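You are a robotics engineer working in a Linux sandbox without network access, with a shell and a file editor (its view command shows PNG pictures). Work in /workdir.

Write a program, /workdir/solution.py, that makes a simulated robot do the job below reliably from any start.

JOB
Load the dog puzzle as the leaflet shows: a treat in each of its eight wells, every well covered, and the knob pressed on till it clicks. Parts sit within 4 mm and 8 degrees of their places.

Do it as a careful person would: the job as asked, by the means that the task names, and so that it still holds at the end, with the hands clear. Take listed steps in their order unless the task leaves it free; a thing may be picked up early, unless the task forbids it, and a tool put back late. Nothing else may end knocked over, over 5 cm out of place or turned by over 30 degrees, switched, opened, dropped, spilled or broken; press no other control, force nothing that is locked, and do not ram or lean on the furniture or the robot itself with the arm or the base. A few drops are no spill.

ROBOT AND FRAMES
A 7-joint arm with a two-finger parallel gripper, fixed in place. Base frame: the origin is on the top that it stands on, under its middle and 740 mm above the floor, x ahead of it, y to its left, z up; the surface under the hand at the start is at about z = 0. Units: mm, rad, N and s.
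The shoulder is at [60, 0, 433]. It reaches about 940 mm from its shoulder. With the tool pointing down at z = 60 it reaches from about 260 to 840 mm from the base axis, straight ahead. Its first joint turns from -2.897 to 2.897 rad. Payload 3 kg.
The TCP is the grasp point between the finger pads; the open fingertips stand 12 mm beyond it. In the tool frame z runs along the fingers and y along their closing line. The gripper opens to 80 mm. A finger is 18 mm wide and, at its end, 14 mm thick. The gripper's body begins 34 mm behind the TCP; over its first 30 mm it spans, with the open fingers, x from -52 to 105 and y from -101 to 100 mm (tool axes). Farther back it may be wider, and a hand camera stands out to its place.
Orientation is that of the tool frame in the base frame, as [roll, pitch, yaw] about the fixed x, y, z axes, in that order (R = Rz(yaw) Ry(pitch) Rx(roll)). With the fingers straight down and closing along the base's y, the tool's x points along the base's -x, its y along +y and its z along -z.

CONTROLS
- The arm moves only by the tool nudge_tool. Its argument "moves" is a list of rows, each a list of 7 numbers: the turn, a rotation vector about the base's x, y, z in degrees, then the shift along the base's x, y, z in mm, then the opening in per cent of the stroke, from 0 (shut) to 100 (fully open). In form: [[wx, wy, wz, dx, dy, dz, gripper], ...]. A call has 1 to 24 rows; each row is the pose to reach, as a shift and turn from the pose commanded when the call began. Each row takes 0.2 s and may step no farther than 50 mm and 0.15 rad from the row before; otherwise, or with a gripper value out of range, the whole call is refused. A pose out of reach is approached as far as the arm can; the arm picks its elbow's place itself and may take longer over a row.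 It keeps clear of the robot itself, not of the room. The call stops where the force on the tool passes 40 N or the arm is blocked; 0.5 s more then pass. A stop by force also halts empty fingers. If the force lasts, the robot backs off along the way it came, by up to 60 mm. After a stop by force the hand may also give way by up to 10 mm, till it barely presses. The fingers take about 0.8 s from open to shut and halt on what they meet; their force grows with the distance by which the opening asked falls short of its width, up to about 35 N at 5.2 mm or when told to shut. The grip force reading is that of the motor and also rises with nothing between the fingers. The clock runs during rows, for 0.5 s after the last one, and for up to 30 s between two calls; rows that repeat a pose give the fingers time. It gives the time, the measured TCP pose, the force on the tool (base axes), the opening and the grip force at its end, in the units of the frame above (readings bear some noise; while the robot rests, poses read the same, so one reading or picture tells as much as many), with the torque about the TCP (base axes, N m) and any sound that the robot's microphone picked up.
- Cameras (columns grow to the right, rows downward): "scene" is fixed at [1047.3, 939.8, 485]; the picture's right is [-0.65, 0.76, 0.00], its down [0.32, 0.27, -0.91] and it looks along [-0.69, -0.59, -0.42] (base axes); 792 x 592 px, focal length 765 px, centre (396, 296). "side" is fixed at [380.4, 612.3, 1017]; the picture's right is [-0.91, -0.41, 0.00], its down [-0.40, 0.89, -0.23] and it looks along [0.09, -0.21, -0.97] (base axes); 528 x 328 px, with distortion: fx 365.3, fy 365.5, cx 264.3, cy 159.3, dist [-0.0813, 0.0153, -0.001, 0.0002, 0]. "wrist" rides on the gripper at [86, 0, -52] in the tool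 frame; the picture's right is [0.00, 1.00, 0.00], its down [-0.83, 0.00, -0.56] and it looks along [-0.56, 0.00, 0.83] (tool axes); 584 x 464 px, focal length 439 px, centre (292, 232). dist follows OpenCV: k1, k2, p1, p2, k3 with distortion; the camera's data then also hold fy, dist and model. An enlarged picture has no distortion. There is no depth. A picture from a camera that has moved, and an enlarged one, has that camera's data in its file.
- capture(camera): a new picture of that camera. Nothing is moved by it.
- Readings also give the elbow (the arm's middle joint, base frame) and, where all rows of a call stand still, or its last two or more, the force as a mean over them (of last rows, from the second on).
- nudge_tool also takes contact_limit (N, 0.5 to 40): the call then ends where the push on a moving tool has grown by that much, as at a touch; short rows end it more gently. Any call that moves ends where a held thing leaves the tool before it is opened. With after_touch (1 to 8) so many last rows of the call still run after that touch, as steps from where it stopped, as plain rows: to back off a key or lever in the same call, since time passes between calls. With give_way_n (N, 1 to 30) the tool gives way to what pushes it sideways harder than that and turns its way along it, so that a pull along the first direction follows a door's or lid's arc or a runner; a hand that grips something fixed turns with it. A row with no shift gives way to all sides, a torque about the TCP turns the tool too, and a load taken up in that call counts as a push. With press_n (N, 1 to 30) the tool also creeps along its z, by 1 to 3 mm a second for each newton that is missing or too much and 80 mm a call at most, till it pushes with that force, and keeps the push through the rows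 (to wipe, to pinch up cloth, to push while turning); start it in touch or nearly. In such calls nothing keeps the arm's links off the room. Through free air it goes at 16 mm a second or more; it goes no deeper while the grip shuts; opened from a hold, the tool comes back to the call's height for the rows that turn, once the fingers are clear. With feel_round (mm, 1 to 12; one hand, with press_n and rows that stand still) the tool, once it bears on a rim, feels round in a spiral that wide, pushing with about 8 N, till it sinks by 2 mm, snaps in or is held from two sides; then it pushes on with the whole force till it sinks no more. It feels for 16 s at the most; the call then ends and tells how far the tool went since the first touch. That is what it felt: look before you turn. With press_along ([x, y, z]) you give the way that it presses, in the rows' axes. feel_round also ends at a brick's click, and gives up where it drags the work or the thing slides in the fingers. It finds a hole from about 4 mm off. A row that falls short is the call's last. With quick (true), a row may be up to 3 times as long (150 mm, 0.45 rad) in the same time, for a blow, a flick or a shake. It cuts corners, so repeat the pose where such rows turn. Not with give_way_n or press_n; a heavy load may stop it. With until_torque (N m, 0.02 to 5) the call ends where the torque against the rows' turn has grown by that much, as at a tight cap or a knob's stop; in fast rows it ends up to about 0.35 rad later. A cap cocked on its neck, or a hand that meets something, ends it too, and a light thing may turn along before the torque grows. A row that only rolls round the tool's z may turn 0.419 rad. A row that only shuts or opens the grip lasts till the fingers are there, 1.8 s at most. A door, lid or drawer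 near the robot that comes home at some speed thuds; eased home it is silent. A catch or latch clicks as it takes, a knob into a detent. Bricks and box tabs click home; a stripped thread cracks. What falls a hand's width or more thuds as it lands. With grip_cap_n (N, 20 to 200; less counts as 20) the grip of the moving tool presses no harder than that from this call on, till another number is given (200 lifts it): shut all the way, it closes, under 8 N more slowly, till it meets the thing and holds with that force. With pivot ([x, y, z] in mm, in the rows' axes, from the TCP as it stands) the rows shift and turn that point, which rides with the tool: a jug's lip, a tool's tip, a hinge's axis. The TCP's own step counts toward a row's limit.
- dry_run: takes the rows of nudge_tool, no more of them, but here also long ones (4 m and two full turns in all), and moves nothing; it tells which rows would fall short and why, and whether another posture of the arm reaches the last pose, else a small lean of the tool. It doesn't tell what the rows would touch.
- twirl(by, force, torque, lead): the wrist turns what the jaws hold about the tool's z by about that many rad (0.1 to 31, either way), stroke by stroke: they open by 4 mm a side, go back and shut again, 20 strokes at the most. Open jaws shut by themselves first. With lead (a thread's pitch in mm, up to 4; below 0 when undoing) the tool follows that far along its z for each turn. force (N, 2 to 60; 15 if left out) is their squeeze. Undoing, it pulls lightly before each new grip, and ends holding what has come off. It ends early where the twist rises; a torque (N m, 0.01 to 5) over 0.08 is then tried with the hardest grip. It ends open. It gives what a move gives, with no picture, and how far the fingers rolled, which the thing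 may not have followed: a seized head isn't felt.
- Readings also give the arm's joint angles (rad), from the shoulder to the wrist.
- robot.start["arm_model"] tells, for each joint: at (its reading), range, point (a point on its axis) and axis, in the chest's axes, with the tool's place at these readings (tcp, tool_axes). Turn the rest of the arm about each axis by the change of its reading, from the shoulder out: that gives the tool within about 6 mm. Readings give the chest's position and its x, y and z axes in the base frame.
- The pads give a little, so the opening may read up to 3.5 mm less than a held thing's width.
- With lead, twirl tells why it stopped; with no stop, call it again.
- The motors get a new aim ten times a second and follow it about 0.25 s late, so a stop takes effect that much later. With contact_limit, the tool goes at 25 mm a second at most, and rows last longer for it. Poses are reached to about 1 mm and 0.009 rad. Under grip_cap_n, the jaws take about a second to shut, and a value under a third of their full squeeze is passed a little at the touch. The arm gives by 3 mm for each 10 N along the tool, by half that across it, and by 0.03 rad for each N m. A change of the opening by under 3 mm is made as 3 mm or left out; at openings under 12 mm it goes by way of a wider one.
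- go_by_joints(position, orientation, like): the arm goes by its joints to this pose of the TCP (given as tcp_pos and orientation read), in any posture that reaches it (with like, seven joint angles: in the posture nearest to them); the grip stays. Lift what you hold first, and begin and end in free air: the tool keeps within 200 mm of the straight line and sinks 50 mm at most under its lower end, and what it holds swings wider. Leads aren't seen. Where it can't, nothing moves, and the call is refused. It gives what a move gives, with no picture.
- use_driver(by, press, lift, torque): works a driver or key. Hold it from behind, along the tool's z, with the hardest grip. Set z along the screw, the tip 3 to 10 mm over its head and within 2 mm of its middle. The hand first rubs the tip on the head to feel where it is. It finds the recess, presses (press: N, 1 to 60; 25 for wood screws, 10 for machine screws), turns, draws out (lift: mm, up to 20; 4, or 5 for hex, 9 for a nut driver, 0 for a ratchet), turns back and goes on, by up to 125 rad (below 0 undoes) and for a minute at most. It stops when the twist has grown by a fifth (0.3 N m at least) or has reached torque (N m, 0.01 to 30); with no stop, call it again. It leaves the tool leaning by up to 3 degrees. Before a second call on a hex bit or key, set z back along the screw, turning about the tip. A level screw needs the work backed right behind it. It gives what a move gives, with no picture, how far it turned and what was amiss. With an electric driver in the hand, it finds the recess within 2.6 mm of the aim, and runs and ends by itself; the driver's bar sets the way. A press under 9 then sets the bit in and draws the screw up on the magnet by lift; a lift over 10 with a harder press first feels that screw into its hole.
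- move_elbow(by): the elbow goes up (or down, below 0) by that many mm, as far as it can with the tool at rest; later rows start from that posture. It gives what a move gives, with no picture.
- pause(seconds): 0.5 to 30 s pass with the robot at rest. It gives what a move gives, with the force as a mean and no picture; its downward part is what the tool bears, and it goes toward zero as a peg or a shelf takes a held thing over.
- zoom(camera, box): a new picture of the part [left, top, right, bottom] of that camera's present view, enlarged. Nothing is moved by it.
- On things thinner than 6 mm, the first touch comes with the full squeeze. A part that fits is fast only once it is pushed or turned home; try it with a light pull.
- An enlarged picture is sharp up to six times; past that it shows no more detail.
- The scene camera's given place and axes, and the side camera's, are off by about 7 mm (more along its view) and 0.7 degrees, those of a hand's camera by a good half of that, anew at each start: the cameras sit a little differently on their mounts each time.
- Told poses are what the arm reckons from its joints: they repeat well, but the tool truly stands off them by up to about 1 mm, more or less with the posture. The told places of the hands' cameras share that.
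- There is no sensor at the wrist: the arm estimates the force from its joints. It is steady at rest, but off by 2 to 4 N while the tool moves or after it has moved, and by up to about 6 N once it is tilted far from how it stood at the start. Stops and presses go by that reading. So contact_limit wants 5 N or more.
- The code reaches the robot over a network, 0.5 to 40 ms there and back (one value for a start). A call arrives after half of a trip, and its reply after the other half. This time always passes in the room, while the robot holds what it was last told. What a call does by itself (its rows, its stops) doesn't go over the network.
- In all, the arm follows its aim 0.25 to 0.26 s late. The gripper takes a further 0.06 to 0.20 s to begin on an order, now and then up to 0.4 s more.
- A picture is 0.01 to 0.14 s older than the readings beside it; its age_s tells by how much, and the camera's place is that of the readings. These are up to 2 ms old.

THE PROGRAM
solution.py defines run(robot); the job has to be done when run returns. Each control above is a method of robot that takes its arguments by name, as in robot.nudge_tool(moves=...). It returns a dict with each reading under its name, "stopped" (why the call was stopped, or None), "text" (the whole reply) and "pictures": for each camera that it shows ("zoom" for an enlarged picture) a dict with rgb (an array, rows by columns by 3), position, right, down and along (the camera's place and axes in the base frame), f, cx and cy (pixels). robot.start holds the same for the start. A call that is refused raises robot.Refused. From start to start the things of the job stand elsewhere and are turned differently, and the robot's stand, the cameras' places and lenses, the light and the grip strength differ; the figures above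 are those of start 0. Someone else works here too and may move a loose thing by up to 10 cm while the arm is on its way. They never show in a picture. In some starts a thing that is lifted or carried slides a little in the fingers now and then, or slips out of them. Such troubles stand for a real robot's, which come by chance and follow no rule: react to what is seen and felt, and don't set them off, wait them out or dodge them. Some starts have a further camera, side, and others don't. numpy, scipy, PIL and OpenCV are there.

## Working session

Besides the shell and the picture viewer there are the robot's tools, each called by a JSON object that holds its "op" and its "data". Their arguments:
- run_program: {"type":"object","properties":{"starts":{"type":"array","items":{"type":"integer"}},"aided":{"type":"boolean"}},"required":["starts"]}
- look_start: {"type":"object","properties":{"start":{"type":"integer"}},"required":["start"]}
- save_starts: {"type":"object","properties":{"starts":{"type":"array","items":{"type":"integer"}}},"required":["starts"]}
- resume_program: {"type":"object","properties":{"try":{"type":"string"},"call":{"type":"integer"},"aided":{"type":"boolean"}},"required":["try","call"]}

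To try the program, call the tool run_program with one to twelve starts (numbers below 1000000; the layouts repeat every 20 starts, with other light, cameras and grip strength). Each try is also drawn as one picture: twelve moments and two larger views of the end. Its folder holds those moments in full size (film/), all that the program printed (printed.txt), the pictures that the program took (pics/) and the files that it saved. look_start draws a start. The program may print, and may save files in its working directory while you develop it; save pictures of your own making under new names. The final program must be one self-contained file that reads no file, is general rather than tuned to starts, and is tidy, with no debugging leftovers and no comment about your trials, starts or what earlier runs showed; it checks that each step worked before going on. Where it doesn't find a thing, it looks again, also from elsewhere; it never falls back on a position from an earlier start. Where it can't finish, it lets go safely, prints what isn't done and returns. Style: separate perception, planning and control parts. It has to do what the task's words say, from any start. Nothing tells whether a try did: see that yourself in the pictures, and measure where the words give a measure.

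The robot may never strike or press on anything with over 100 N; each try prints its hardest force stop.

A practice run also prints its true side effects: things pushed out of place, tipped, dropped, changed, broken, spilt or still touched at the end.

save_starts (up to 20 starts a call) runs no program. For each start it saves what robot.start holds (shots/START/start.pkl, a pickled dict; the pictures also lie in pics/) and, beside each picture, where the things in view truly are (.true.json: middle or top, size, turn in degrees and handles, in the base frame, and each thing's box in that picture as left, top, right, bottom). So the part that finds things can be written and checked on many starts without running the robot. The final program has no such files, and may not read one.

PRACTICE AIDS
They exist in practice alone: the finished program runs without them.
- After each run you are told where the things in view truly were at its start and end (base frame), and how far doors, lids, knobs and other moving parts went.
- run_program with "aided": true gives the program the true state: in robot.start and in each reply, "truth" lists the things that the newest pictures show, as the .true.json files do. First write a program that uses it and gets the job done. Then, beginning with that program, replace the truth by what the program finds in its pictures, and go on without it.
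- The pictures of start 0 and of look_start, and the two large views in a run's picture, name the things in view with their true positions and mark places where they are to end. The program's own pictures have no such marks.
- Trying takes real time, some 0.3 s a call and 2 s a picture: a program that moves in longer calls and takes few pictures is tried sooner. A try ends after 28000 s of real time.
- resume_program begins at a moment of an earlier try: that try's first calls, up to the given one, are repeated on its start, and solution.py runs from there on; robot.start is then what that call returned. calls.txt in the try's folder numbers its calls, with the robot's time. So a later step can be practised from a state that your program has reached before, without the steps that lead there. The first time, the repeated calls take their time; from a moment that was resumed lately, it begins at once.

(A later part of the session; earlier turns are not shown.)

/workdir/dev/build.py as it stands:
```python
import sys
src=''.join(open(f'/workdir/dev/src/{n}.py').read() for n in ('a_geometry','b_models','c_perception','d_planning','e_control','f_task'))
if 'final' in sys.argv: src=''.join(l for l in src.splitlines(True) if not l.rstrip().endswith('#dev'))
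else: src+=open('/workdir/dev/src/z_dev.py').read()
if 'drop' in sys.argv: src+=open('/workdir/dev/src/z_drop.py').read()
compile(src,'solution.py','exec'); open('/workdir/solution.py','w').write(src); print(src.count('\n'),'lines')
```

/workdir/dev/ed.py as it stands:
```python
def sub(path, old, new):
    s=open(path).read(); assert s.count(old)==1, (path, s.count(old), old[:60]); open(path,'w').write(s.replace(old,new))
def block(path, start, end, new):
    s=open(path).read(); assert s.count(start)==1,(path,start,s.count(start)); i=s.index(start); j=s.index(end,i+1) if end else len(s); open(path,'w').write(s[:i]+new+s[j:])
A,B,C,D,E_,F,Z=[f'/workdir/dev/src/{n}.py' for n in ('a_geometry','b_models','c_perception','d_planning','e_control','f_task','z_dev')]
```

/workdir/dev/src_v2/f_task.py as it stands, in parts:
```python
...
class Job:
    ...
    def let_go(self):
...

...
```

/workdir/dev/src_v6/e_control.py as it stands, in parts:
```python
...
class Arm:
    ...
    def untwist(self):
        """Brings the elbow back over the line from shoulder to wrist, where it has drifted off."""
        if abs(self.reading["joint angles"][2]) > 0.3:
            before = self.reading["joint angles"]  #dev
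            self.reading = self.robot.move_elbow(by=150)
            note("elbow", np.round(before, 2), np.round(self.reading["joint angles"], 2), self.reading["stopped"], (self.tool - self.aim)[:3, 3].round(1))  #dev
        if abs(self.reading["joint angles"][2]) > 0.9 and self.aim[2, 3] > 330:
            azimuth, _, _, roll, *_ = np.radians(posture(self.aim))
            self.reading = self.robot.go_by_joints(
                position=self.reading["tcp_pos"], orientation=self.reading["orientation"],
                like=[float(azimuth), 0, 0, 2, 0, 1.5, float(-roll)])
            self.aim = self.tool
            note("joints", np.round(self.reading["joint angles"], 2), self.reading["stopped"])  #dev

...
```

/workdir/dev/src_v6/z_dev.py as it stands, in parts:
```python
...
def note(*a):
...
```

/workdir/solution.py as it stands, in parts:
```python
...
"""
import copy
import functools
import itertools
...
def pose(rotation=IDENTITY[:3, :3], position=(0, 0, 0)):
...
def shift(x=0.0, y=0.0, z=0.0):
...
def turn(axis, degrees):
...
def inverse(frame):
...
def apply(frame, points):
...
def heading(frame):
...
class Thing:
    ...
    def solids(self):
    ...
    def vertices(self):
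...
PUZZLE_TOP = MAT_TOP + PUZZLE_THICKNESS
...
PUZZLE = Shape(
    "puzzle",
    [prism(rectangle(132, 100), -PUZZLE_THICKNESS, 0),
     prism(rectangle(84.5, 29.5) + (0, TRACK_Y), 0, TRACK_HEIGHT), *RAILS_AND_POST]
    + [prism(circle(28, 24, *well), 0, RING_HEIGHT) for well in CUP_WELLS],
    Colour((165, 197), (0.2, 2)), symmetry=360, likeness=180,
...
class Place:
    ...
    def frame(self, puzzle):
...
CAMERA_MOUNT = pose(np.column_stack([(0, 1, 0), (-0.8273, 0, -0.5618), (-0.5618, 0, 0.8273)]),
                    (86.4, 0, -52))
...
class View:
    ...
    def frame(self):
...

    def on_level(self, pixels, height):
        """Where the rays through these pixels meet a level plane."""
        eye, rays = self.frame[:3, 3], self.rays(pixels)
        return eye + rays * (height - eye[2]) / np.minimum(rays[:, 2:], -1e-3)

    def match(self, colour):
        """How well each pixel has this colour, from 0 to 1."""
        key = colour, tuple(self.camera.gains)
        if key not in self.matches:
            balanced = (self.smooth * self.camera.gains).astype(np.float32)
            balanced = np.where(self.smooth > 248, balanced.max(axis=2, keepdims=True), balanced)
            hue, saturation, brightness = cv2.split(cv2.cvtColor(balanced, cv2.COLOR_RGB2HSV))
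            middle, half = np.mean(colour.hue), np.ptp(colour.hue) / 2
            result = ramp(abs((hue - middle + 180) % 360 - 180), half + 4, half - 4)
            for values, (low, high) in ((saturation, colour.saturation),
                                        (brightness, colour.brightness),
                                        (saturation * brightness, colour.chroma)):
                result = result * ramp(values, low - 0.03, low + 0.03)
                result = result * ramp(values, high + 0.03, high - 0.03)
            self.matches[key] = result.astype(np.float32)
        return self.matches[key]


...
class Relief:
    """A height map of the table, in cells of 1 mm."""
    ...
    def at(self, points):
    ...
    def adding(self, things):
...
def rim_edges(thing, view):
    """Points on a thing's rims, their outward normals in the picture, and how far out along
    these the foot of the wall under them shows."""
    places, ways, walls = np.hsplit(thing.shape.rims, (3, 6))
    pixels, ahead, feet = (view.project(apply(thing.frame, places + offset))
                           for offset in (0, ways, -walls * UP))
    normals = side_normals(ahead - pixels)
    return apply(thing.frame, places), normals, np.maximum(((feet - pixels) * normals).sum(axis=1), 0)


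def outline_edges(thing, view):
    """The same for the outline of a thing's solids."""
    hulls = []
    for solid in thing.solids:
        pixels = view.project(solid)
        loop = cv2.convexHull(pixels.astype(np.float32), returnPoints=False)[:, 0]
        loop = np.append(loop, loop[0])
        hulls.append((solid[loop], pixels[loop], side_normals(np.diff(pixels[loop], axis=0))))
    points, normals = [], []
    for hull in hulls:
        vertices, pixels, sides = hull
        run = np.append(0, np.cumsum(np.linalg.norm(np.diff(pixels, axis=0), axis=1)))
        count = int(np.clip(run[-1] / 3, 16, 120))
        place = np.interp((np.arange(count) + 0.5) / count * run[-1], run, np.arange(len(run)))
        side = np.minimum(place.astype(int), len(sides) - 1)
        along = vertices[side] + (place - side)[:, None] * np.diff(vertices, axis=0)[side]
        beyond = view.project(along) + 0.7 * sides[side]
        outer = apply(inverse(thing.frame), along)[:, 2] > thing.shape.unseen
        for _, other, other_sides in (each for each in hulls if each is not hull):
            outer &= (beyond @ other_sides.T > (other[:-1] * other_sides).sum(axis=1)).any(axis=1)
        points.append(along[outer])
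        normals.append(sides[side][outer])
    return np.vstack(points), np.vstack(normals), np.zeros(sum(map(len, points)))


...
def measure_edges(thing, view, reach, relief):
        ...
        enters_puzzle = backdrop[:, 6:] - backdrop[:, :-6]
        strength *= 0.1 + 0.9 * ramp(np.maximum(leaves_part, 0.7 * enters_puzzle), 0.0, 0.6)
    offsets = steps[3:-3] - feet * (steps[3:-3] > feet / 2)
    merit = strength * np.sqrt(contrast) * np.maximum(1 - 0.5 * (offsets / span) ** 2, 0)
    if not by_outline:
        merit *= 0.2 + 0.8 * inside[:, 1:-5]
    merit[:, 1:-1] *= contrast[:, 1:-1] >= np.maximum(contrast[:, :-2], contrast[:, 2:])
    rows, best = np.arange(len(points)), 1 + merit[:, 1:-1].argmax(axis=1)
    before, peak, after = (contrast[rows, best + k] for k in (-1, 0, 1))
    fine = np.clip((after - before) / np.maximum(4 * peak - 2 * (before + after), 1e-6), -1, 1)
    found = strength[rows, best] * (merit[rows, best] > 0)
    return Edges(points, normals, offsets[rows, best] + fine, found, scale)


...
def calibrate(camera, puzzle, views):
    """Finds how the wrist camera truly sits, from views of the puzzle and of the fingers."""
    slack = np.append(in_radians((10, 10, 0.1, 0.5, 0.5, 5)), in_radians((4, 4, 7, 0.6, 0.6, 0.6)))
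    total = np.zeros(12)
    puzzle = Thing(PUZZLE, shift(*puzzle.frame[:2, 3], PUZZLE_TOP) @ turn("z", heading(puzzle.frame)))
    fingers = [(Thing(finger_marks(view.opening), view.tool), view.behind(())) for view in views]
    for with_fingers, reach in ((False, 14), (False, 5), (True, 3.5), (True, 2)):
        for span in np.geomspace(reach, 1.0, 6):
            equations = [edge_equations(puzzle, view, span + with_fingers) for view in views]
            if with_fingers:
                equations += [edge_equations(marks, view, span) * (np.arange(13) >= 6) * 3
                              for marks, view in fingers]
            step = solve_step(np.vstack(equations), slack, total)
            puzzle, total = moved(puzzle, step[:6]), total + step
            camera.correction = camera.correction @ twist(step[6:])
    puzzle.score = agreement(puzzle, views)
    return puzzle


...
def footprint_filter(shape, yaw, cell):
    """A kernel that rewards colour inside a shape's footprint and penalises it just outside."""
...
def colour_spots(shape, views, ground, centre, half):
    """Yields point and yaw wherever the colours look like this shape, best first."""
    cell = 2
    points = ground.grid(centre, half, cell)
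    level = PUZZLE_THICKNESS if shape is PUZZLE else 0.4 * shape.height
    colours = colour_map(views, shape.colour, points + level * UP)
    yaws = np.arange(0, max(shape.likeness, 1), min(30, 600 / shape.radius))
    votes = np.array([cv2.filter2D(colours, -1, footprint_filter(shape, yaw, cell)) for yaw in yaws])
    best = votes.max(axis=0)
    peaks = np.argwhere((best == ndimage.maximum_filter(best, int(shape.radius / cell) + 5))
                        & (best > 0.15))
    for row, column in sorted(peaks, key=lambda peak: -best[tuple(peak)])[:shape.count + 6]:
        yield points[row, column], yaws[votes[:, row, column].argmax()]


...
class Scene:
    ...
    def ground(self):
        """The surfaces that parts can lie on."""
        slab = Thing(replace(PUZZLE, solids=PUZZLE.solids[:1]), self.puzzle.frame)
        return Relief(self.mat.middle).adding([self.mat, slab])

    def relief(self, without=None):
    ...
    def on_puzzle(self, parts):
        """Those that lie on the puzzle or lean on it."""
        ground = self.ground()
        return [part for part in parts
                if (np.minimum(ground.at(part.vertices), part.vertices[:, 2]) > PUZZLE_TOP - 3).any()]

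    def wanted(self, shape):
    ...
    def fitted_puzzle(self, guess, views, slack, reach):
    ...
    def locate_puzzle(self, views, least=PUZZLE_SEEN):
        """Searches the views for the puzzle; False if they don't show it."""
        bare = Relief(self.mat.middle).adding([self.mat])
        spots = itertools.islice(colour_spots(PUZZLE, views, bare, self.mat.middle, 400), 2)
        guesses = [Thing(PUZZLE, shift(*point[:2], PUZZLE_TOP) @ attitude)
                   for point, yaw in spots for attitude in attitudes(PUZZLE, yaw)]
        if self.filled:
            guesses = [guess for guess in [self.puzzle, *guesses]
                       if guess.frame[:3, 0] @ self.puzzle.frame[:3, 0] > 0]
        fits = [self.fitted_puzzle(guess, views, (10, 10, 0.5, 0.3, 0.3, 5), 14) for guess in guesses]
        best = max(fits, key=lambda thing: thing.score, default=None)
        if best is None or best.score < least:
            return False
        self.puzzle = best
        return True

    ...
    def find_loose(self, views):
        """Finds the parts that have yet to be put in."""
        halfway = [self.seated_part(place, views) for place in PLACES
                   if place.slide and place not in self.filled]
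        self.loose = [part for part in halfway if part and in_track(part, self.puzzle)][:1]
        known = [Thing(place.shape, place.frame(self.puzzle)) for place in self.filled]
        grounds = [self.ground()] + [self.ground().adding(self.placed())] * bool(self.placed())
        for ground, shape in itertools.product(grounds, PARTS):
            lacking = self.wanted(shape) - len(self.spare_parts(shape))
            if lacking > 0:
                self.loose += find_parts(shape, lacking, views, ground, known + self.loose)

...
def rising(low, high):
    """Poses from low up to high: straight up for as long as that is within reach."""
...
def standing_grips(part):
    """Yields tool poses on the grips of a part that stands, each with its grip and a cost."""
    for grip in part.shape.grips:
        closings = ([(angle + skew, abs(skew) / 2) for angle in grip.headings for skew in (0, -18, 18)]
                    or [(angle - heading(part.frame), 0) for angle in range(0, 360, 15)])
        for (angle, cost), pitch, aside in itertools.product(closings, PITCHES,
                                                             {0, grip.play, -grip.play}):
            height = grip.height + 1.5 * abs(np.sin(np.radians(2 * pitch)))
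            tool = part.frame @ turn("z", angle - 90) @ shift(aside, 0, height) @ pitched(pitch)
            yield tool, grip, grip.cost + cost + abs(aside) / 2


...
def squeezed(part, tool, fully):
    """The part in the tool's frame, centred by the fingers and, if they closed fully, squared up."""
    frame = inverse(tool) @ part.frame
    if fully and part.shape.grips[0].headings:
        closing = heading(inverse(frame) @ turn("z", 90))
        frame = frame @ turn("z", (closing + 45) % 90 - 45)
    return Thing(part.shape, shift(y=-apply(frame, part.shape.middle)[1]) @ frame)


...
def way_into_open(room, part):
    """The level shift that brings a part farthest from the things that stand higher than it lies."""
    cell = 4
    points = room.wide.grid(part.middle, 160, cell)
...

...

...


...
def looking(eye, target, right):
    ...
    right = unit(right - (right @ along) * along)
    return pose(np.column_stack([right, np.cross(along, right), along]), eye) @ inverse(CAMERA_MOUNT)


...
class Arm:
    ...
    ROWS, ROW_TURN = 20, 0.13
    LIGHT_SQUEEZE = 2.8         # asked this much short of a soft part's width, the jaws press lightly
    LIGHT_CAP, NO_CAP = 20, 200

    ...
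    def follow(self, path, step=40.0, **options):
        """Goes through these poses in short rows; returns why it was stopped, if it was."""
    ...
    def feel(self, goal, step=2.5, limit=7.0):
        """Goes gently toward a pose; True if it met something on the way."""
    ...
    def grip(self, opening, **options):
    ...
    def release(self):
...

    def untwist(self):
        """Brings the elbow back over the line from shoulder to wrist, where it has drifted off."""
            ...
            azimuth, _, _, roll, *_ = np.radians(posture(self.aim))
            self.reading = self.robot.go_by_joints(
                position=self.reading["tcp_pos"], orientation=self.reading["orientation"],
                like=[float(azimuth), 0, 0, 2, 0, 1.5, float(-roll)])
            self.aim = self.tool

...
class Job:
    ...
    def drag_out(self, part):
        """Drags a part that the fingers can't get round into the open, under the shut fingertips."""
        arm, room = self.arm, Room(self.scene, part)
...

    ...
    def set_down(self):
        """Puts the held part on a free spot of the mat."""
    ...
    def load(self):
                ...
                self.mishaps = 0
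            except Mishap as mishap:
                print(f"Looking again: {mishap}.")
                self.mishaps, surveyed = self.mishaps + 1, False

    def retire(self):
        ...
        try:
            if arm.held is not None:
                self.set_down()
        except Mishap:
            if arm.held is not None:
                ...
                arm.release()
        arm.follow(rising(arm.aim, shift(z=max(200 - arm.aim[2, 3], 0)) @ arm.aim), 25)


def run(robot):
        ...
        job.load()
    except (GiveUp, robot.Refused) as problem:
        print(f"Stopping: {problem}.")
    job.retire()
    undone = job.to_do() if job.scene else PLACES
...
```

```bash
cd /workdir; cat > /tmp/e2.py <<'EOF'
exec(open('/workdir/dev/ed.py').read())
sub(A,'import copy\n','import contextlib\nimport copy\n')
block(C,'    def on_level(self','    def match(self','')
sub(C,'''    return apply(thing.frame, places), normals, np.maximum(((feet - pixels) * normals).sum(axis=1), 0)
''','''    wall_widths = np.maximum(((feet - pixels) * normals).sum(axis=1), 0)
    return apply(thing.frame, places), normals, wall_widths
''')
sub(C,'''    puzzle = Thing(PUZZLE, shift(*puzzle.frame[:2, 3], PUZZLE_TOP) @ turn("z", heading(puzzle.frame)))
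''','''    level = shift(*puzzle.frame[:2, 3], PUZZLE_TOP) @ turn("z", heading(puzzle.frame))
    puzzle = Thing(PUZZLE, level)
''')
sub(C,'''    votes = np.array([cv2.filter2D(colours, -1, footprint_filter(shape, yaw, cell)) for yaw in yaws])
''','''    kernels = [footprint_filter(shape, yaw, cell) for yaw in yaws]
    votes = np.array([cv2.filter2D(colours, -1, kernel) for kernel in kernels])
''')
sub(C,'''                if (np.minimum(ground.at(part.vertices), part.vertices[:, 2]) > PUZZLE_TOP - 3).any()]
''','''                if np.minimum(ground.at(part.vertices), part.vertices[:, 2]).max() > PUZZLE_TOP - 3]
''')
sub(C,'''        fits = [self.fitted_puzzle(guess, views, (10, 10, 0.5, 0.3, 0.3, 5), 14) for guess in guesses]
''','''        slack = (10, 10, 0.5, 0.3, 0.3, 5)
        fits = [self.fitted_puzzle(guess, views, slack, 14) for guess in guesses]
''')
sub(C,'''        run = np.append(0, np.cumsum(np.linalg.norm(np.diff(pixels, axis=0), axis=1)))
        count = int(np.clip(run[-1] / 3, 16, 120))
        place = np.interp((np.arange(count) + 0.5) / count * run[-1], run, np.arange(len(run)))
''','''        arc = np.append(0, np.cumsum(np.linalg.norm(np.diff(pixels, axis=0), axis=1)))
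        count = int(np.clip(arc[-1] / 3, 16, 120))
        place = np.interp((np.arange(count) + 0.5) / count * arc[-1], arc, np.arange(len(arc)))
''')
sub(C,'''    before, peak, after = (contrast[rows, best + k] for k in (-1, 0, 1))
    fine = np.clip((after - before) / np.maximum(4 * peak - 2 * (before + after), 1e-6), -1, 1)
''','''    inner, peak, outer = (contrast[rows, best + k] for k in (-1, 0, 1))
    fine = np.clip((outer - inner) / np.maximum(4 * peak - 2 * (inner + outer), 1e-6), -1, 1)
''')
sub(C,'''        slab = Thing(replace(PUZZLE, solids=PUZZLE.solids[:1]), self.puzzle.frame)
        return Relief(self.mat.middle).adding([self.mat, slab])
''','''        body = Thing(replace(PUZZLE, solids=PUZZLE.solids[:1]), self.puzzle.frame)
        return Relief(self.mat.middle).adding([self.mat, body])
''')
sub(C,'''        """Finds the parts that have yet to be put in."""
''','''        """Finds the parts that have yet to be put in, at last also on top of those in place."""
''')
sub(D,'''        closings = ([(angle + skew, abs(skew) / 2) for angle in grip.headings for skew in (0, -18, 18)]
                    or [(angle - heading(part.frame), 0) for angle in range(0, 360, 15)])
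''','''        closings = [(angle - heading(part.frame), 0) for angle in range(0, 360, 15)]
        if grip.headings:
            closings = [(angle + skew, abs(skew) / 2)
                        for angle in grip.headings for skew in (0, -18, 18)]
''')
sub(D,'''"""The part in the tool's frame, centred by the fingers and, if they closed fully, squared up."""''','''"""The part in the tool's frame, centred by the fingers and, if they shut fully, squared up."""''')
sub(D,'''"""The level shift that brings a part farthest from the things that stand higher than it lies."""''','''"""The level shift that brings a part farthest from the things that stand around it."""''')
sub(D,'''    return pose(np.column_stack([right, np.cross(along, right), along]), eye) @ inverse(CAMERA_MOUNT)
''','''    axes = np.column_stack([right, np.cross(along, right), along])
    return pose(axes, eye) @ inverse(CAMERA_MOUNT)
''')
sub(E_,"# asked this much short of a soft part's width, the jaws press lightly","# the jaws are asked to shut this far into a soft part")
sub(E_,'''            self.reading = self.robot.go_by_joints(
                position=self.reading["tcp_pos"], orientation=self.reading["orientation"],
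                like=[float(azimuth), 0, 0, 2, 0, 1.5, float(-roll)])
''','''            with contextlib.suppress(self.robot.Refused):
                self.reading = self.robot.go_by_joints(
                    position=self.reading["tcp_pos"], orientation=self.reading["orientation"],
                    like=[float(azimuth), 0, 0, 2, 0, 1.5, float(-roll)])
''')
sub(E_,'            before = self.reading["joint angles"]  #dev','            was = self.reading["joint angles"]  #dev')
sub(E_,'np.round(before, 2)','np.round(was, 2)')
sub(E_,'''    def untwist(self):''','''    def lower_and_release(self):
        """Lets the held part go on whatever lies under it."""
        self.feel(shift(z=-self.aim[2, 3]) @ self.aim, step=4)
        self.release()

    def untwist(self):''')
sub(F,'''"""Drags a part that the fingers can't get round into the open, under the shut fingertips."""''','''"""Drags a part that the fingers can't get round into the open, under their shut tips."""''')
sub(F,'''            except Mishap as mishap:
                print''','''            except (Mishap, self.robot.Refused) as mishap:
                print''')
block(F,'        try:\n            if arm.held is not None:\n                self.set_down()','        arm.follow(rising(arm.aim, shift(z=max','''        for let_go in (self.set_down, arm.lower_and_release):
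            if arm.held is not None:
                with contextlib.suppress(Mishap, self.robot.Refused):
                    let_go()
''')
sub(F,'''    except (GiveUp, robot.Refused) as problem:
        print(f"Stopping: {problem}.")
''','''    except Exception as problem:    # whatever went wrong, the hand still has to let go safely
        print(f"Stopping: {problem!r}")
        note("Traceback", traceback.format_exc())  #dev
''')
EOF
python3 /tmp/e2.py; python3 dev/build.py final; awk 'length>100{print FILENAME": "FNR": "length": "$0}' solution.py; python3 dev/build.py
```

```text
1990 lines
2052 lines
```

{"op": "run_program", "data": {"starts": [70,71,72,73,74,75,76,77,78,79]}}

```text
start 70: the program ran to its end; ended at 606 s after 508 calls; force stops 0; side effects: none; picture: runs/035_start70/film.png
truly, at the start (base frame, mm): dog puzzle base middle [460.0, 305.0, 34.0], turned -180.0 degrees; meaty dog treat middle [690.0, 303.0, 16.0], turned -9.0 degrees; meaty dog treat middle [724.0, 216.0, 16.0], turned -16.0 degrees; meaty dog treat middle [792.0, 388.0, 8.0], turned 5.0 degrees; meaty dog treat middle [714.0, 160.0, 8.0], turned 165.0 degrees; meaty dog treat middle [782.0, 161.0, 8.0], turned -21.0 degrees; meaty dog treat middle [650.0, 320.0, 16.0], turned 157.0 degrees; meaty dog treat middle [643.0, 266.0, 16.0], turned -107.0 degrees; meaty dog treat middle [627.0, 189.0, 16.0], turned -75.0 degrees; sliding cover middle [609.0, 453.0, 22.0], turned 110.0 degrees; sliding cover middle [559.0, 164.0, 20.0], turned 178.0 degrees; stop block middle [500.0, 462.0, 24.0], turned -180.0 degrees; hiding cup middle [232.0, 226.0, 30.0], turned 69.0 degrees; hiding cup middle [250.0, 300.0, 30.0], turned -180.0 degrees; hiding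 cup middle [283.0, 397.0, 30.0], turned 8.0 degrees; swivel bone middle [233.0, 476.0, 15.0], turned 2.0 degrees
truly, at the end (base frame, mm): dog puzzle base middle [460.0, 305.0, 34.0], turned -180.0 degrees; meaty dog treat middle [407.0, 365.0, 22.0], turned 18.0 degrees; meaty dog treat middle [487.0, 265.0, 22.0], turned -6.0 degrees; meaty dog treat middle [393.0, 296.0, 22.0], turned 18.0 degrees; meaty dog treat middle [460.0, 364.0, 22.0], turned -172.0 degrees; meaty dog treat middle [562.0, 265.0, 22.0], turned 21.0 degrees; meaty dog treat middle [425.0, 239.0, 22.0], turned 175.0 degrees; meaty dog treat middle [364.0, 239.0, 22.0], turned -86.0 degrees; meaty dog treat middle [514.0, 364.0, 22.0], turned -47.0 degrees; sliding cover middle [513.0, 364.0, 48.0], turned -180.0 degrees; sliding cover middle [407.0, 365.0, 48.0], turned 180.0 degrees; stop block middle [460.0, 365.0, 50.0], turned -180.0 degrees; hiding cup middle [425.0, 240.0, 56.0], turned 52.0 degrees; hiding cup middle [394.0, 297.0, 56.0], turned 163.0 degrees; hiding cup middle [363.0, 239.0, 56.0], turned -10.0 degrees; swivel bone middle [525.0, 266.0, 41.0], turned 0.0 degrees
Looking again: the bone slipped out.
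The puzzle is loaded.

start 71: the program ran to its end; ended at 580 s after 492 calls; force stops 0; side effects: none; picture: runs/035_start71/film.png
truly, at the start (base frame, mm): dog puzzle base middle [410.0, 255.0, 34.0], turned -180.0 degrees; meaty dog treat middle [674.0, 255.0, 16.0], turned -25.0 degrees; meaty dog treat middle [657.0, 87.0, 8.0], turned 73.0 degrees; meaty dog treat middle [457.0, 94.0, 8.0], turned 82.0 degrees; meaty dog treat middle [491.0, 84.0, 8.0], turned -103.0 degrees; meaty dog treat middle [611.0, 104.0, 9.0], turned -180.0 degrees; meaty dog treat middle [727.0, 177.0, 8.0], turned 64.0 degrees; meaty dog treat middle [776.0, 179.0, 8.0], turned -174.0 degrees; meaty dog treat middle [655.0, 124.0, 16.0], turned 5.0 degrees; sliding cover middle [698.0, 333.0, 18.0], turned 54.0 degrees; sliding cover middle [540.0, 408.0, 22.0], turned -180.0 degrees; stop block middle [424.0, 469.0, 22.0], turned 39.0 degrees; hiding cup middle [175.0, 146.0, 30.0], turned 166.0 degrees; hiding cup middle [229.0, 226.0, 30.0], turned -30.0 degrees; hiding cup middle [205.0, 322.0, 30.0], turned -44.0 degrees; swivel bone middle [205.0, 413.0, 15.0], turned 9.0 degrees
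truly, at the end (base frame, mm): dog puzzle base middle [410.0, 255.0, 34.0], turned -180.0 degrees; meaty dog treat middle [375.0, 190.0, 22.0], turned -21.0 degrees; meaty dog treat middle [464.0, 316.0, 22.0], turned 53.0 degrees; meaty dog treat middle [437.0, 215.0, 22.0], turned -78.0 degrees; meaty dog treat middle [313.0, 189.0, 22.0], turned 85.0 degrees; meaty dog treat middle [357.0, 316.0, 22.0], turned 100.0 degrees; meaty dog treat middle [344.0, 247.0, 22.0], turned -153.0 degrees; meaty dog treat middle [410.0, 315.0, 22.0], turned 38.0 degrees; sliding cover middle [357.0, 315.0, 48.0], turned -180.0 degrees; sliding cover middle [463.0, 315.0, 48.0], turned 180.0 degrees; stop block middle [410.0, 315.0, 50.0], turned 0.0 degrees; hiding cup middle [344.0, 248.0, 56.0], turned -166.0 degrees; hiding cup middle [375.0, 190.0, 56.0], turned -58.0 degrees; hiding cup middle [314.0, 190.0, 56.0], turned -70.0 degrees; swivel bone middle [475.0, 216.0, 41.0], turned 0.0 degrees; post knob middle [474.0, 215.0, 58.0], turned 87.0 degrees
The puzzle is loaded.

start 72: the program ran to its end; ended at 690 s after 554 calls; force stops 0; side effects: none; picture: runs/035_start72/film.png
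truly, at the start (base frame, mm): dog puzzle base middle [460.0, 305.0, 34.0], turned -180.0 degrees; meaty dog treat middle [663.0, 157.0, 8.0], turned -1.0 degrees; meaty dog treat middle [701.0, 329.0, 16.0], turned -16.0 degrees; meaty dog treat middle [768.0, 440.0, 8.0], turned -164.0 degrees; meaty dog treat middle [769.0, 342.0, 8.0], turned -111.0 degrees; meaty dog treat middle [577.0, 137.0, 8.0], turned 68.0 degrees; meaty dog treat middle [744.0, 219.0, 8.0], turned 89.0 degrees; meaty dog treat middle [790.0, 204.0, 8.0], turned -145.0 degrees; meaty dog treat middle [627.0, 269.0, 16.0], turned -20.0 degrees; sliding cover middle [684.0, 416.0, 22.0], turned 160.0 degrees; sliding cover middle [590.0, 458.0, 22.0], turned -180.0 degrees; stop block middle [485.0, 521.0, 22.0], turned -95.0 degrees; hiding cup middle [264.0, 210.0, 30.0], turned 177.0 degrees; hiding cup middle [250.0, 300.0, 30.0], turned -180.0 degrees; hiding cup middle [270.0, 377.0, 30.0], turned -64.0 degrees; swivel bone middle [300.0, 465.0, 15.0], turned -180.0 degrees
truly, at the end (base frame, mm): dog puzzle base middle [460.0, 305.0, 34.0], turned -180.0 degrees; meaty dog treat middle [393.0, 297.0, 22.0], turned -86.0 degrees; meaty dog treat middle [512.0, 365.0, 22.0], turned 3.0 degrees; meaty dog treat middle [424.0, 239.0, 22.0], turned -139.0 degrees; meaty dog treat middle [407.0, 365.0, 22.0], turned -64.0 degrees; meaty dog treat middle [487.0, 266.0, 22.0], turned 123.0 degrees; meaty dog treat middle [362.0, 239.0, 22.0], turned 0.0 degrees; meaty dog treat middle [561.0, 265.0, 22.0], turned -128.0 degrees; meaty dog treat middle [460.0, 366.0, 22.0], turned 0.0 degrees; sliding cover middle [407.0, 365.0, 48.0], turned -180.0 degrees; sliding cover middle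 [513.0, 366.0, 48.0], turned 180.0 degrees; stop block middle [460.0, 366.0, 50.0], turned -180.0 degrees; hiding cup middle [424.0, 240.0, 56.0], turned 165.0 degrees; hiding cup middle [363.0, 239.0, 56.0], turned 167.0 degrees; hiding cup middle [394.0, 297.0, 56.0], turned -80.0 degrees; swivel bone middle [524.0, 266.0, 41.0], turned -180.0 degrees
Looking again: the cup has moved.
The puzzle is loaded.

start 73: the program ran to its end; ended at 593 s after 491 calls; force stops 0; side effects: none; picture: runs/035_start73/film.png
truly, at the start (base frame, mm): dog puzzle base middle [410.0, 355.0, 34.0], turned -180.0 degrees; meaty dog treat middle [722.0, 445.0, 8.0], turned 79.0 degrees; meaty dog treat middle [598.0, 267.0, 16.0], turned -52.0 degrees; meaty dog treat middle [515.0, 192.0, 8.0], turned -50.0 degrees; meaty dog treat middle [695.0, 184.0, 8.0], turned 13.0 degrees; meaty dog treat middle [668.0, 363.0, 16.0], turned 109.0 degrees; meaty dog treat middle [652.0, 460.0, 16.0], turned 176.0 degrees; meaty dog treat middle [694.0, 400.0, 8.0], turned -91.0 degrees; meaty dog treat middle [588.0, 228.0, 16.0], turned 13.0 degrees; sliding cover middle [612.0, 539.0, 22.0], turned 6.0 degrees; sliding cover middle [528.0, 521.0, 22.0], turned 166.0 degrees; stop block middle [447.0, 543.0, 24.0], turned 76.0 degrees; hiding cup middle [177.0, 268.0, 30.0], turned 15.0 degrees; hiding cup middle [200.0, 350.0, 30.0], turned 180.0 degrees; hiding cup middle [232.0, 433.0, 30.0], turned 36.0 degrees; swivel bone middle [250.0, 515.0, 15.0], turned 180.0 degrees
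truly, at the end (base frame, mm): dog puzzle base middle [410.0, 355.0, 34.0], turned -180.0 degrees; meaty dog treat middle [313.0, 289.0, 22.0], turned 111.0 degrees; meaty dog treat middle [357.0, 415.0, 22.0], turned -20.0 degrees; meaty dog treat middle [374.0, 289.0, 22.0], turned -58.0 degrees; meaty dog treat middle [437.0, 315.0, 22.0], turned 42.0 degrees; meaty dog treat middle [464.0, 414.0, 22.0], turned 122.0 degrees; meaty dog treat middle [511.0, 316.0, 22.0], turned 169.0 degrees; meaty dog treat middle [343.0, 347.0, 22.0], turned -151.0 degrees; meaty dog treat middle [410.0, 415.0, 22.0], turned 42.0 degrees; sliding cover middle [463.0, 415.0, 48.0], turned 0.0 degrees; sliding cover middle [357.0, 415.0, 48.0], turned -180.0 degrees; stop block middle [409.0, 416.0, 50.0], turned 0.0 degrees; hiding cup middle [375.0, 290.0, 56.0], turned -15.0 degrees; hiding cup middle [314.0, 290.0, 56.0], turned 166.0 degrees; hiding cup middle [344.0, 348.0, 56.0], turned 19.0 degrees; swivel bone middle [475.0, 316.0, 41.0], turned 180.0 degrees
The puzzle is loaded.

start 74: the program ran to its end; ended at 602 s after 515 calls; force stops 0; side effects: none; picture: runs/035_start74/film.png
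truly, at the start (base frame, mm): dog puzzle base middle [410.0, 355.0, 34.0], turned -180.0 degrees; meaty dog treat middle [657.0, 292.0, 16.0], turned 96.0 degrees; meaty dog treat middle [584.0, 457.0, 16.0], turned 2.0 degrees; meaty dog treat middle [515.0, 228.0, 16.0], turned 51.0 degrees; meaty dog treat middle [695.0, 417.0, 8.0], turned -87.0 degrees; meaty dog treat middle [663.0, 324.0, 16.0], turned -85.0 degrees; meaty dog treat middle [722.0, 495.0, 8.0], turned -60.0 degrees; meaty dog treat middle [650.0, 211.0, 8.0], turned -130.0 degrees; meaty dog treat middle [708.0, 297.0, 8.0], turned -157.0 degrees; sliding cover middle [583.0, 228.0, 22.0], turned -86.0 degrees; sliding cover middle [629.0, 534.0, 22.0], turned 19.0 degrees; stop block middle [456.0, 555.0, 24.0], turned 80.0 degrees; hiding cup middle [200.0, 270.0, 30.0], turned -180.0 degrees; hiding cup middle [200.0, 350.0, 30.0], turned -180.0 degrees; hiding cup middle [200.0, 430.0, 30.0], turned -180.0 degrees; swivel bone middle [250.0, 515.0, 15.0], turned -180.0 degrees
truly, at the end (base frame, mm): dog puzzle base middle [410.0, 355.0, 34.0], turned -180.0 degrees; meaty dog treat middle [437.0, 314.0, 22.0], turned 99.0 degrees; meaty dog treat middle [462.0, 415.0, 22.0], turned 14.0 degrees; meaty dog treat middle [357.0, 415.0, 22.0], turned 124.0 degrees; meaty dog treat middle [344.0, 347.0, 22.0], turned 71.0 degrees; meaty dog treat middle [411.0, 415.0, 22.0], turned -69.0 degrees; meaty dog treat middle [374.0, 289.0, 22.0], turned -45.0 degrees; meaty dog treat middle [313.0, 289.0, 22.0], turned -171.0 degrees; meaty dog treat middle [511.0, 316.0, 22.0], turned -156.0 degrees; sliding cover middle [357.0, 416.0, 48.0], turned 0.0 degrees; sliding cover middle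 [463.0, 415.0, 48.0], turned 0.0 degrees; stop block middle [410.0, 416.0, 50.0], turned 0.0 degrees; hiding cup middle [313.0, 290.0, 56.0], turned 166.0 degrees; hiding cup middle [344.0, 348.0, 56.0], turned 166.0 degrees; hiding cup middle [374.0, 291.0, 56.0], turned 146.0 degrees; swivel bone middle [475.0, 316.0, 41.0], turned -180.0 degrees
The puzzle is loaded.

start 75: the program ran to its end; ended at 611 s after 507 calls; force stops 0; side effects: none; picture: runs/035_start75/film.png
truly, at the start (base frame, mm): dog puzzle base middle [470.0, -110.0, 34.0], turned 135.0 degrees; meaty dog treat middle [571.0, -293.0, 16.0], turned -156.0 degrees; meaty dog treat middle [642.0, -354.0, 8.0], turned -130.0 degrees; meaty dog treat middle [619.0, -253.0, 16.0], turned 57.0 degrees; meaty dog treat middle [597.0, -383.0, 8.0], turned 47.0 degrees; meaty dog treat middle [805.0, -204.0, 8.0], turned -73.0 degrees; meaty dog treat middle [421.0, -237.0, 16.0], turned -20.0 degrees; meaty dog treat middle [671.0, -264.0, 16.0], turned 140.0 degrees; meaty dog treat middle [555.0, -260.0, 16.0], turned -17.0 degrees; sliding cover middle [701.0, -150.0, 22.0], turned -176.0 degrees; sliding cover middle [687.0, -318.0, 14.0], turned -44.0 degrees; stop block middle [645.0, -17.0, 24.0], turned 178.0 degrees; hiding cup middle [262.0, -21.0, 30.0], turned 135.0 degrees; hiding cup middle [318.0, 35.0, 30.0], turned 135.0 degrees; hiding cup middle [375.0, 73.0, 30.0], turned -51.0 degrees; swivel bone middle [470.0, 117.0, 15.0], turned 135.0 degrees
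truly, at the end (base frame, mm): dog puzzle base middle [470.0, -110.0, 34.0], turned 135.0 degrees; meaty dog treat middle [476.0, -30.0, 22.0], turned -131.0 degrees; meaty dog treat middle [514.0, -210.0, 22.0], turned -128.0 degrees; meaty dog treat middle [355.0, -88.0, 22.0], turned 68.0 degrees; meaty dog treat middle [417.0, -70.0, 22.0], turned 33.0 degrees; meaty dog treat middle [550.0, -105.0, 22.0], turned -77.0 degrees; meaty dog treat middle [461.0, -157.0, 22.0], turned 28.0 degrees; meaty dog treat middle [513.0, -67.0, 22.0], turned 160.0 degrees; meaty dog treat middle [398.0, -131.0, 22.0], turned -5.0 degrees; sliding cover middle [550.0, -105.0, 48.0], turned -45.0 degrees; sliding cover middle [476.0, -30.0, 48.0], turned -45.0 degrees; stop block middle [513.0, -67.0, 50.0], turned 135.0 degrees; hiding cup middle [418.0, -68.0, 56.0], turned 120.0 degrees; hiding cup middle [399.0, -131.0, 56.0], turned 105.0 degrees; hiding cup middle [356.0, -88.0, 56.0], turned -84.0 degrees; swivel bone middle [488.0, -183.0, 41.0], turned 135.0 degrees
The puzzle is loaded.

start 76: the program ran to its end; ended at 601 s after 505 calls; force stops 0; side effects: none; picture: runs/035_start76/film.png
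truly, at the start (base frame, mm): dog puzzle base middle [460.0, 305.0, 34.0], turned -180.0 degrees; meaty dog treat middle [635.0, 135.0, 8.0], turned -157.0 degrees; meaty dog treat middle [696.0, 248.0, 16.0], turned -80.0 degrees; meaty dog treat middle [758.0, 435.0, 8.0], turned 171.0 degrees; meaty dog treat middle [642.0, 266.0, 16.0], turned 112.0 degrees; meaty dog treat middle [770.0, 299.0, 8.0], turned -168.0 degrees; meaty dog treat middle [585.0, 137.0, 8.0], turned 125.0 degrees; meaty dog treat middle [616.0, 187.0, 16.0], turned 38.0 degrees; meaty dog treat middle [674.0, 337.0, 16.0], turned -46.0 degrees; sliding cover middle [723.0, 383.0, 22.0], turned -89.0 degrees; sliding cover middle [634.0, 390.0, 22.0], turned 81.0 degrees; stop block middle [500.0, 462.0, 24.0], turned -180.0 degrees; hiding cup middle [250.0, 220.0, 30.0], turned -180.0 degrees; hiding cup middle [283.0, 302.0, 30.0], turned 152.0 degrees; hiding cup middle [250.0, 380.0, 30.0], turned -180.0 degrees; swivel bone middle [324.0, 488.0, 15.0], turned -118.0 degrees
truly, at the end (base frame, mm): dog puzzle base middle [460.0, 305.0, 34.0], turned -180.0 degrees; meaty dog treat middle [424.0, 239.0, 22.0], turned -113.0 degrees; meaty dog treat middle [561.0, 265.0, 22.0], turned -67.0 degrees; meaty dog treat middle [393.0, 297.0, 22.0], turned 177.0 degrees; meaty dog treat middle [460.0, 365.0, 22.0], turned 134.0 degrees; meaty dog treat middle [363.0, 239.0, 22.0], turned -137.0 degrees; meaty dog treat middle [407.0, 365.0, 22.0], turned -175.0 degrees; meaty dog treat middle [487.0, 265.0, 22.0], turned 59.0 degrees; meaty dog treat middle [512.0, 365.0, 22.0], turned -42.0 degrees; sliding cover middle [407.0, 365.0, 48.0], turned 0.0 degrees; sliding cover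 middle [513.0, 366.0, 48.0], turned -180.0 degrees; stop block middle [460.0, 365.0, 50.0], turned -180.0 degrees; hiding cup middle [425.0, 240.0, 56.0], turned 166.0 degrees; hiding cup middle [393.0, 298.0, 56.0], turned 138.0 degrees; hiding cup middle [363.0, 239.0, 56.0], turned 139.0 degrees; swivel bone middle [525.0, 266.0, 41.0], turned 180.0 degrees
Looking again: the cup has moved.
The puzzle is loaded.

start 77: the simulator could not run this start; take another

start 78: the program ran to its end; ended at 649 s after 545 calls; force stops 0; side effects: none; picture: runs/035_start78/film.png
truly, at the start (base frame, mm): dog puzzle base middle [460.0, 305.0, 34.0], turned -180.0 degrees; meaty dog treat middle [551.0, 153.0, 8.0], turned -1.0 degrees; meaty dog treat middle [763.0, 343.0, 8.0], turned -9.0 degrees; meaty dog treat middle [697.0, 172.0, 16.0], turned 27.0 degrees; meaty dog treat middle [791.0, 382.0, 8.0], turned 84.0 degrees; meaty dog treat middle [758.0, 187.0, 8.0], turned 49.0 degrees; meaty dog treat middle [693.0, 282.0, 16.0], turned -59.0 degrees; meaty dog treat middle [643.0, 263.0, 16.0], turned -67.0 degrees; meaty dog treat middle [740.0, 404.0, 8.0], turned 92.0 degrees; sliding cover middle [708.0, 461.0, 22.0], turned 127.0 degrees; sliding cover middle [590.0, 458.0, 22.0], turned -180.0 degrees; stop block middle [500.0, 462.0, 24.0], turned -180.0 degrees; hiding cup middle [272.0, 215.0, 30.0], turned 174.0 degrees; hiding cup middle [285.0, 310.0, 30.0], turned 9.0 degrees; hiding cup middle [260.0, 387.0, 30.0], turned 67.0 degrees; swivel bone middle [312.0, 482.0, 15.0], turned -17.0 degrees
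truly, at the end (base frame, mm): dog puzzle base middle [460.0, 305.0, 34.0], turned -180.0 degrees; meaty dog treat middle [394.0, 297.0, 22.0], turned -87.0 degrees; meaty dog treat middle [513.0, 365.0, 22.0], turned 7.0 degrees; meaty dog treat middle [561.0, 265.0, 22.0], turned 64.0 degrees; meaty dog treat middle [425.0, 239.0, 22.0], turned 83.0 degrees; meaty dog treat middle [488.0, 265.0, 22.0], turned 61.0 degrees; meaty dog treat middle [461.0, 365.0, 22.0], turned -46.0 degrees; meaty dog treat middle [407.0, 365.0, 22.0], turned -50.0 degrees; meaty dog treat middle [364.0, 239.0, 22.0], turned 168.0 degrees; sliding cover middle [407.0, 366.0, 48.0], turned 180.0 degrees; sliding cover middle [514.0, 366.0, 48.0], turned -180.0 degrees; stop block middle [460.0, 365.0, 50.0], turned -180.0 degrees; hiding cup middle [425.0, 240.0, 56.0], turned 159.0 degrees; hiding cup middle [394.0, 298.0, 56.0], turned -7.0 degrees; hiding cup middle [364.0, 240.0, 56.0], turned 35.0 degrees; swivel bone middle [525.0, 266.0, 41.0], turned 0.0 degrees
The puzzle is loaded.

start 79: the program ran to its end; ended at 563 s after 478 calls; force stops 0; side effects: none; picture: runs/035_start79/film.png
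truly, at the start (base frame, mm): dog puzzle base middle [460.0, 305.0, 34.0], turned -180.0 degrees; meaty dog treat middle [602.0, 144.0, 8.0], turned 15.0 degrees; meaty dog treat middle [714.0, 370.0, 16.0], turned 116.0 degrees; meaty dog treat middle [774.0, 374.0, 8.0], turned -52.0 degrees; meaty dog treat middle [639.0, 453.0, 16.0], turned -21.0 degrees; meaty dog treat middle [758.0, 270.0, 8.0], turned -40.0 degrees; meaty dog treat middle [665.0, 176.0, 16.0], turned -28.0 degrees; meaty dog treat middle [806.0, 160.0, 8.0], turned -10.0 degrees; meaty dog treat middle [543.0, 137.0, 8.0], turned 160.0 degrees; sliding cover middle [740.0, 433.0, 18.0], turned -92.0 degrees; sliding cover middle [634.0, 377.0, 22.0], turned -6.0 degrees; stop block middle [553.0, 504.0, 24.0], turned -86.0 degrees; hiding cup middle [235.0, 194.0, 30.0], turned 17.0 degrees; hiding cup middle [269.0, 289.0, 30.0], turned -20.0 degrees; hiding cup middle [283.0, 373.0, 30.0], turned -177.0 degrees; swivel bone middle [235.0, 477.0, 15.0], turned 55.0 degrees
truly, at the end (base frame, mm): dog puzzle base middle [460.0, 305.0, 34.0], turned -180.0 degrees; meaty dog treat middle [486.0, 265.0, 22.0], turned -46.0 degrees; meaty dog treat middle [364.0, 239.0, 22.0], turned 126.0 degrees; meaty dog treat middle [395.0, 298.0, 22.0], turned -154.0 degrees; meaty dog treat middle [512.0, 365.0, 22.0], turned -14.0 degrees; meaty dog treat middle [460.0, 365.0, 22.0], turned -29.0 degrees; meaty dog treat middle [424.0, 239.0, 22.0], turned -17.0 degrees; meaty dog treat middle [408.0, 365.0, 22.0], turned 17.0 degrees; meaty dog treat middle [561.0, 265.0, 22.0], turned -176.0 degrees; sliding cover middle [407.0, 366.0, 48.0], turned -180.0 degrees; sliding cover middle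 [513.0, 365.0, 48.0], turned -1.0 degrees; stop block middle [461.0, 365.0, 50.0], turned 0.0 degrees; hiding cup middle [424.0, 240.0, 56.0], turned 3.0 degrees; hiding cup middle [363.0, 240.0, 56.0], turned -37.0 degrees; hiding cup middle [394.0, 298.0, 56.0], turned 167.0 degrees; swivel bone middle [524.0, 266.0, 41.0], turned 0.0 degrees
The puzzle is loaded.
```

```bash
cd /workdir; python3 dev/sum.py 035; for d in runs/035_*; do [ -f $d/log.txt ] && echo $d $(grep -c "snap\|click" $d/log.txt) "$(grep 'seated knob' $d/log.txt | tail -1 | cut -c1-110)"; done; grep "^well" runs/035_start71/log.txt | sed -n 1,40p | tr '\n' ';'; echo; grep -n "slipped" -B8 runs/035_start70/log.txt | cut -c1-200; grep -n "has moved" -B5 runs/035_start7[26]/log.txt | cut -c1-200
```

```text
== 035_start70 t 605 staged 0 SLID 0 | The puzzle is loaded.
    536 STOP stopped in row 5: the held thing left the tool; the commanded pose is now the measured one
    537 MISHAP the bone slipped out
== 035_start71 t 580 staged 1 SLID 0 | The puzzle is loaded.
== 035_start72 t 689 staged 2 SLID 0 | The puzzle is loaded.
    486 MISHAP the cup has moved
== 035_start73 t 593 staged 1 SLID 0 | The puzzle is loaded.
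== 035_start74 t 602 staged 1 SLID 0 | The puzzle is loaded.
== 035_start75 t 611 staged 1 SLID 0 | The puzzle is loaded.
== 035_start76 t 602 staged 0 SLID 0 | The puzzle is loaded.
    478 MISHAP the cup has moved
== 035_start78 t 649 staged 3 SLID 0 | The puzzle is loaded.
== 035_start79 t 562 staged 0 SLID 0 | The puzzle is loaded.
runs/035_start70 1 seated knob knob [524.2 265.4  57.5] h-179.7 t0.5 sc 0.88 d[-0.1 -0.1  0.1] r[0.2 0.4 0.3]
runs/035_start71 1 seated knob knob [475.3 214.6  57.3] h179.6 t0.5 sc 0.82 d[0.  0.  0.1] r[ 0.2 -0.4 -0.3]
runs/035_start72 1 seated knob knob [524.8 265.3  57. ] h-179.4 t0.5 sc 0.88 d[ 0.1  0.  -0.1] r[ 0.  -0.3  0.6]
runs/035_start73 1 seated knob knob [473.2 314.7  57.3] h-179.6 t0.5 sc 0.85 d[-0.2  0.1  0.3] r[ 0.3 -0.5  0.3]
runs/035_start74 1 seated knob knob [473.6 315.9  58. ] h-179.3 t0.7 sc 0.90 d[-0.1  0.2  0.3] r[-0.5 -0.7  0.6]
runs/035_start75 1 seated knob knob [ 487.1 -182.5   57.5] h135.2 t0.2 sc 0.89 d[-0.   0.2 -0. ] r[-0.3 -0.   0.2]
runs/035_start76 1 seated knob knob [523.3 265.6  57. ] h179.6 t0.1 sc 0.89 d[-0.   0.   0.2] r[ 0.1 -0.  -0.6]
runs/035_start78 1 seated knob knob [524.5 265.6  57.1] h-179.8 t0.2 sc 0.83 d[-0.2  0.1  0.1] r[ 0.2 -0.1  0.1]
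runs/035_start79 1 seated knob knob [523.9 265.9  57.9] h-179.5 t0.2 sc 0.88 d[0.1 0.  0.1] r[0.2 0.1 0.5]
well 0.0 0.0;well 0.0 0.0;well 0.0 0.0;well 0.0 0.0;well 0.0 0.0;well 0.0 0.0;well 0.0 0.0;well 0.0 0.0;well 0.62 0.0;well 0.6 0.0;well 0.62 0.0;well 0.6 0.0;well 0.59 0.0;well 0.57 0.0;well 0.61 0.0;well 0.64 0.0;
529- view 87 (real 657)
530-part bone [233.5 475.8  15.2] h1.9 t0.2 sc 0.74 d[-0.1 -0.1 -0.1] r[-0.   0.2 -0. ] [0.74] [0.74]
531-plan bone [233. 476.  15.] cost 0.0/0.4  [ 70. 506.  23. 112.   0.   0.] [ 30. 534.  49. 150.   0.   0.] 48
532-  mv t472 [233.7 476.   47.3] e[ 0.4  0.2 -0.1] 0.1 F[-0.8, -0.2, 1.7] w48.3/0.1 q[ 1.1  0.7  0.1  2.2 -0.3  0.2 -1.8]   
533-  mv t474 [233.5 475.8  23.2] e[-0.2  0.   0.1] 0.2 F[-1.1, 0.1, 2.2] w48.3/0.0 q[ 1.1  0.8  0.1  2.2 -0.3  0.2 -1.8] {'contact_limit': 8}  
534-  mv t476 [233.5 475.8  23.2] e[-0.1 -0.1  0.1] 0.2 F[-1.0, 0.1, 2.2] w33.2/0.1 q[ 1.1  0.8  0.1  2.2 -0.3  0.2 -1.8] {'grip_cap_n': 200}  
535-  mv t477 [233.5 475.8  23.2] e[-0.1  0.   0.1] 0.2 F[-1.1, 0.1, 2.3] w29.7/39.9 q[ 1.1  0.8  0.1  2.2 -0.3  0.2 -1.8]   
536-  mv t479 [233.5 475.8 101.2] e[0.1 0.2 0.3] 0.2 F[-3.1, 1.2, -0.5] w0.0/30.1 q[ 1.1  0.6  0.1  2.3 -0.2  0.3 -1.8]   STOP stopped in row 5: the held thing left the tool; the commanded pose is now
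537:MISHAP the bone slipped out
runs/035_start72/log.txt-481-part cup [264.6 210.1  30.2] h1.2 t0.0 sc 0.89 d[-0.2  0.2  0.3] r[-0.  -0.  -0.1] [0.89] [0.89]
runs/035_start72/log.txt-482-plan cup 1 [265. 210.  30.] cost 0.0/0.1  [ 46. 293.  52. -31.  -0.  -0.] [ 33. 436.  78. -35.  -0.  -0.] 39
runs/035_start72/log.txt-483-  mv t483 [264.6 210.1  76.2] e[ 0.1 -0.  -0.1] 0.2 F[-2.6, -2.6, 0.0] w39.3/0.0 q[ 0.8  0.5 -0.1  2.9 -0.1 -0.2  0.6]   
runs/035_start72/log.txt-484- view 78 (real 678)
runs/035_start72/log.txt-485-part cup [264.6 210.1  30.2] h1.2 t0.0 sc 0.43 d[-0. -0.  0.] r[-0. -0. -0.] [0.43] [0.43]
runs/035_start72/log.txt:486:MISHAP the cup has moved
--
runs/035_start76/log.txt-473-part cup [249.1 380.3  30.1] h0.5 t0.1 sc 0.90 d[-0.5  0.8 -0.4] r[ 0.   0.1 -0.3] [0.9] [0.9]
runs/035_start76/log.txt-474-plan cup 2 [249. 380.  30.] cost 0.0/0.1  [ 64. 425.  52.  11.   0.  -0.] [ 38. 386.  78.   6.   0.   0.] 39
runs/035_start76/log.txt-475-  mv t432 [249.1 380.3  76.1] e[-0.   0.2 -0.1] 0.3 F[0.3, 0.8, -2.0] w39.4/0.1 q[ 1.   0.5  0.1  2.5 -0.4  0.1  0.1]   
runs/035_start76/log.txt-476- view 77 (real 609)
runs/035_start76/log.txt-477-part cup [249.1 380.3  30.1] h0.3 t0.1 sc 0.43 d[-0.  0. -0.] r[ 0.   0.1 -0.2] [0.43] [0.44]
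runs/035_start76/log.txt:478:MISHAP the cup has moved
```

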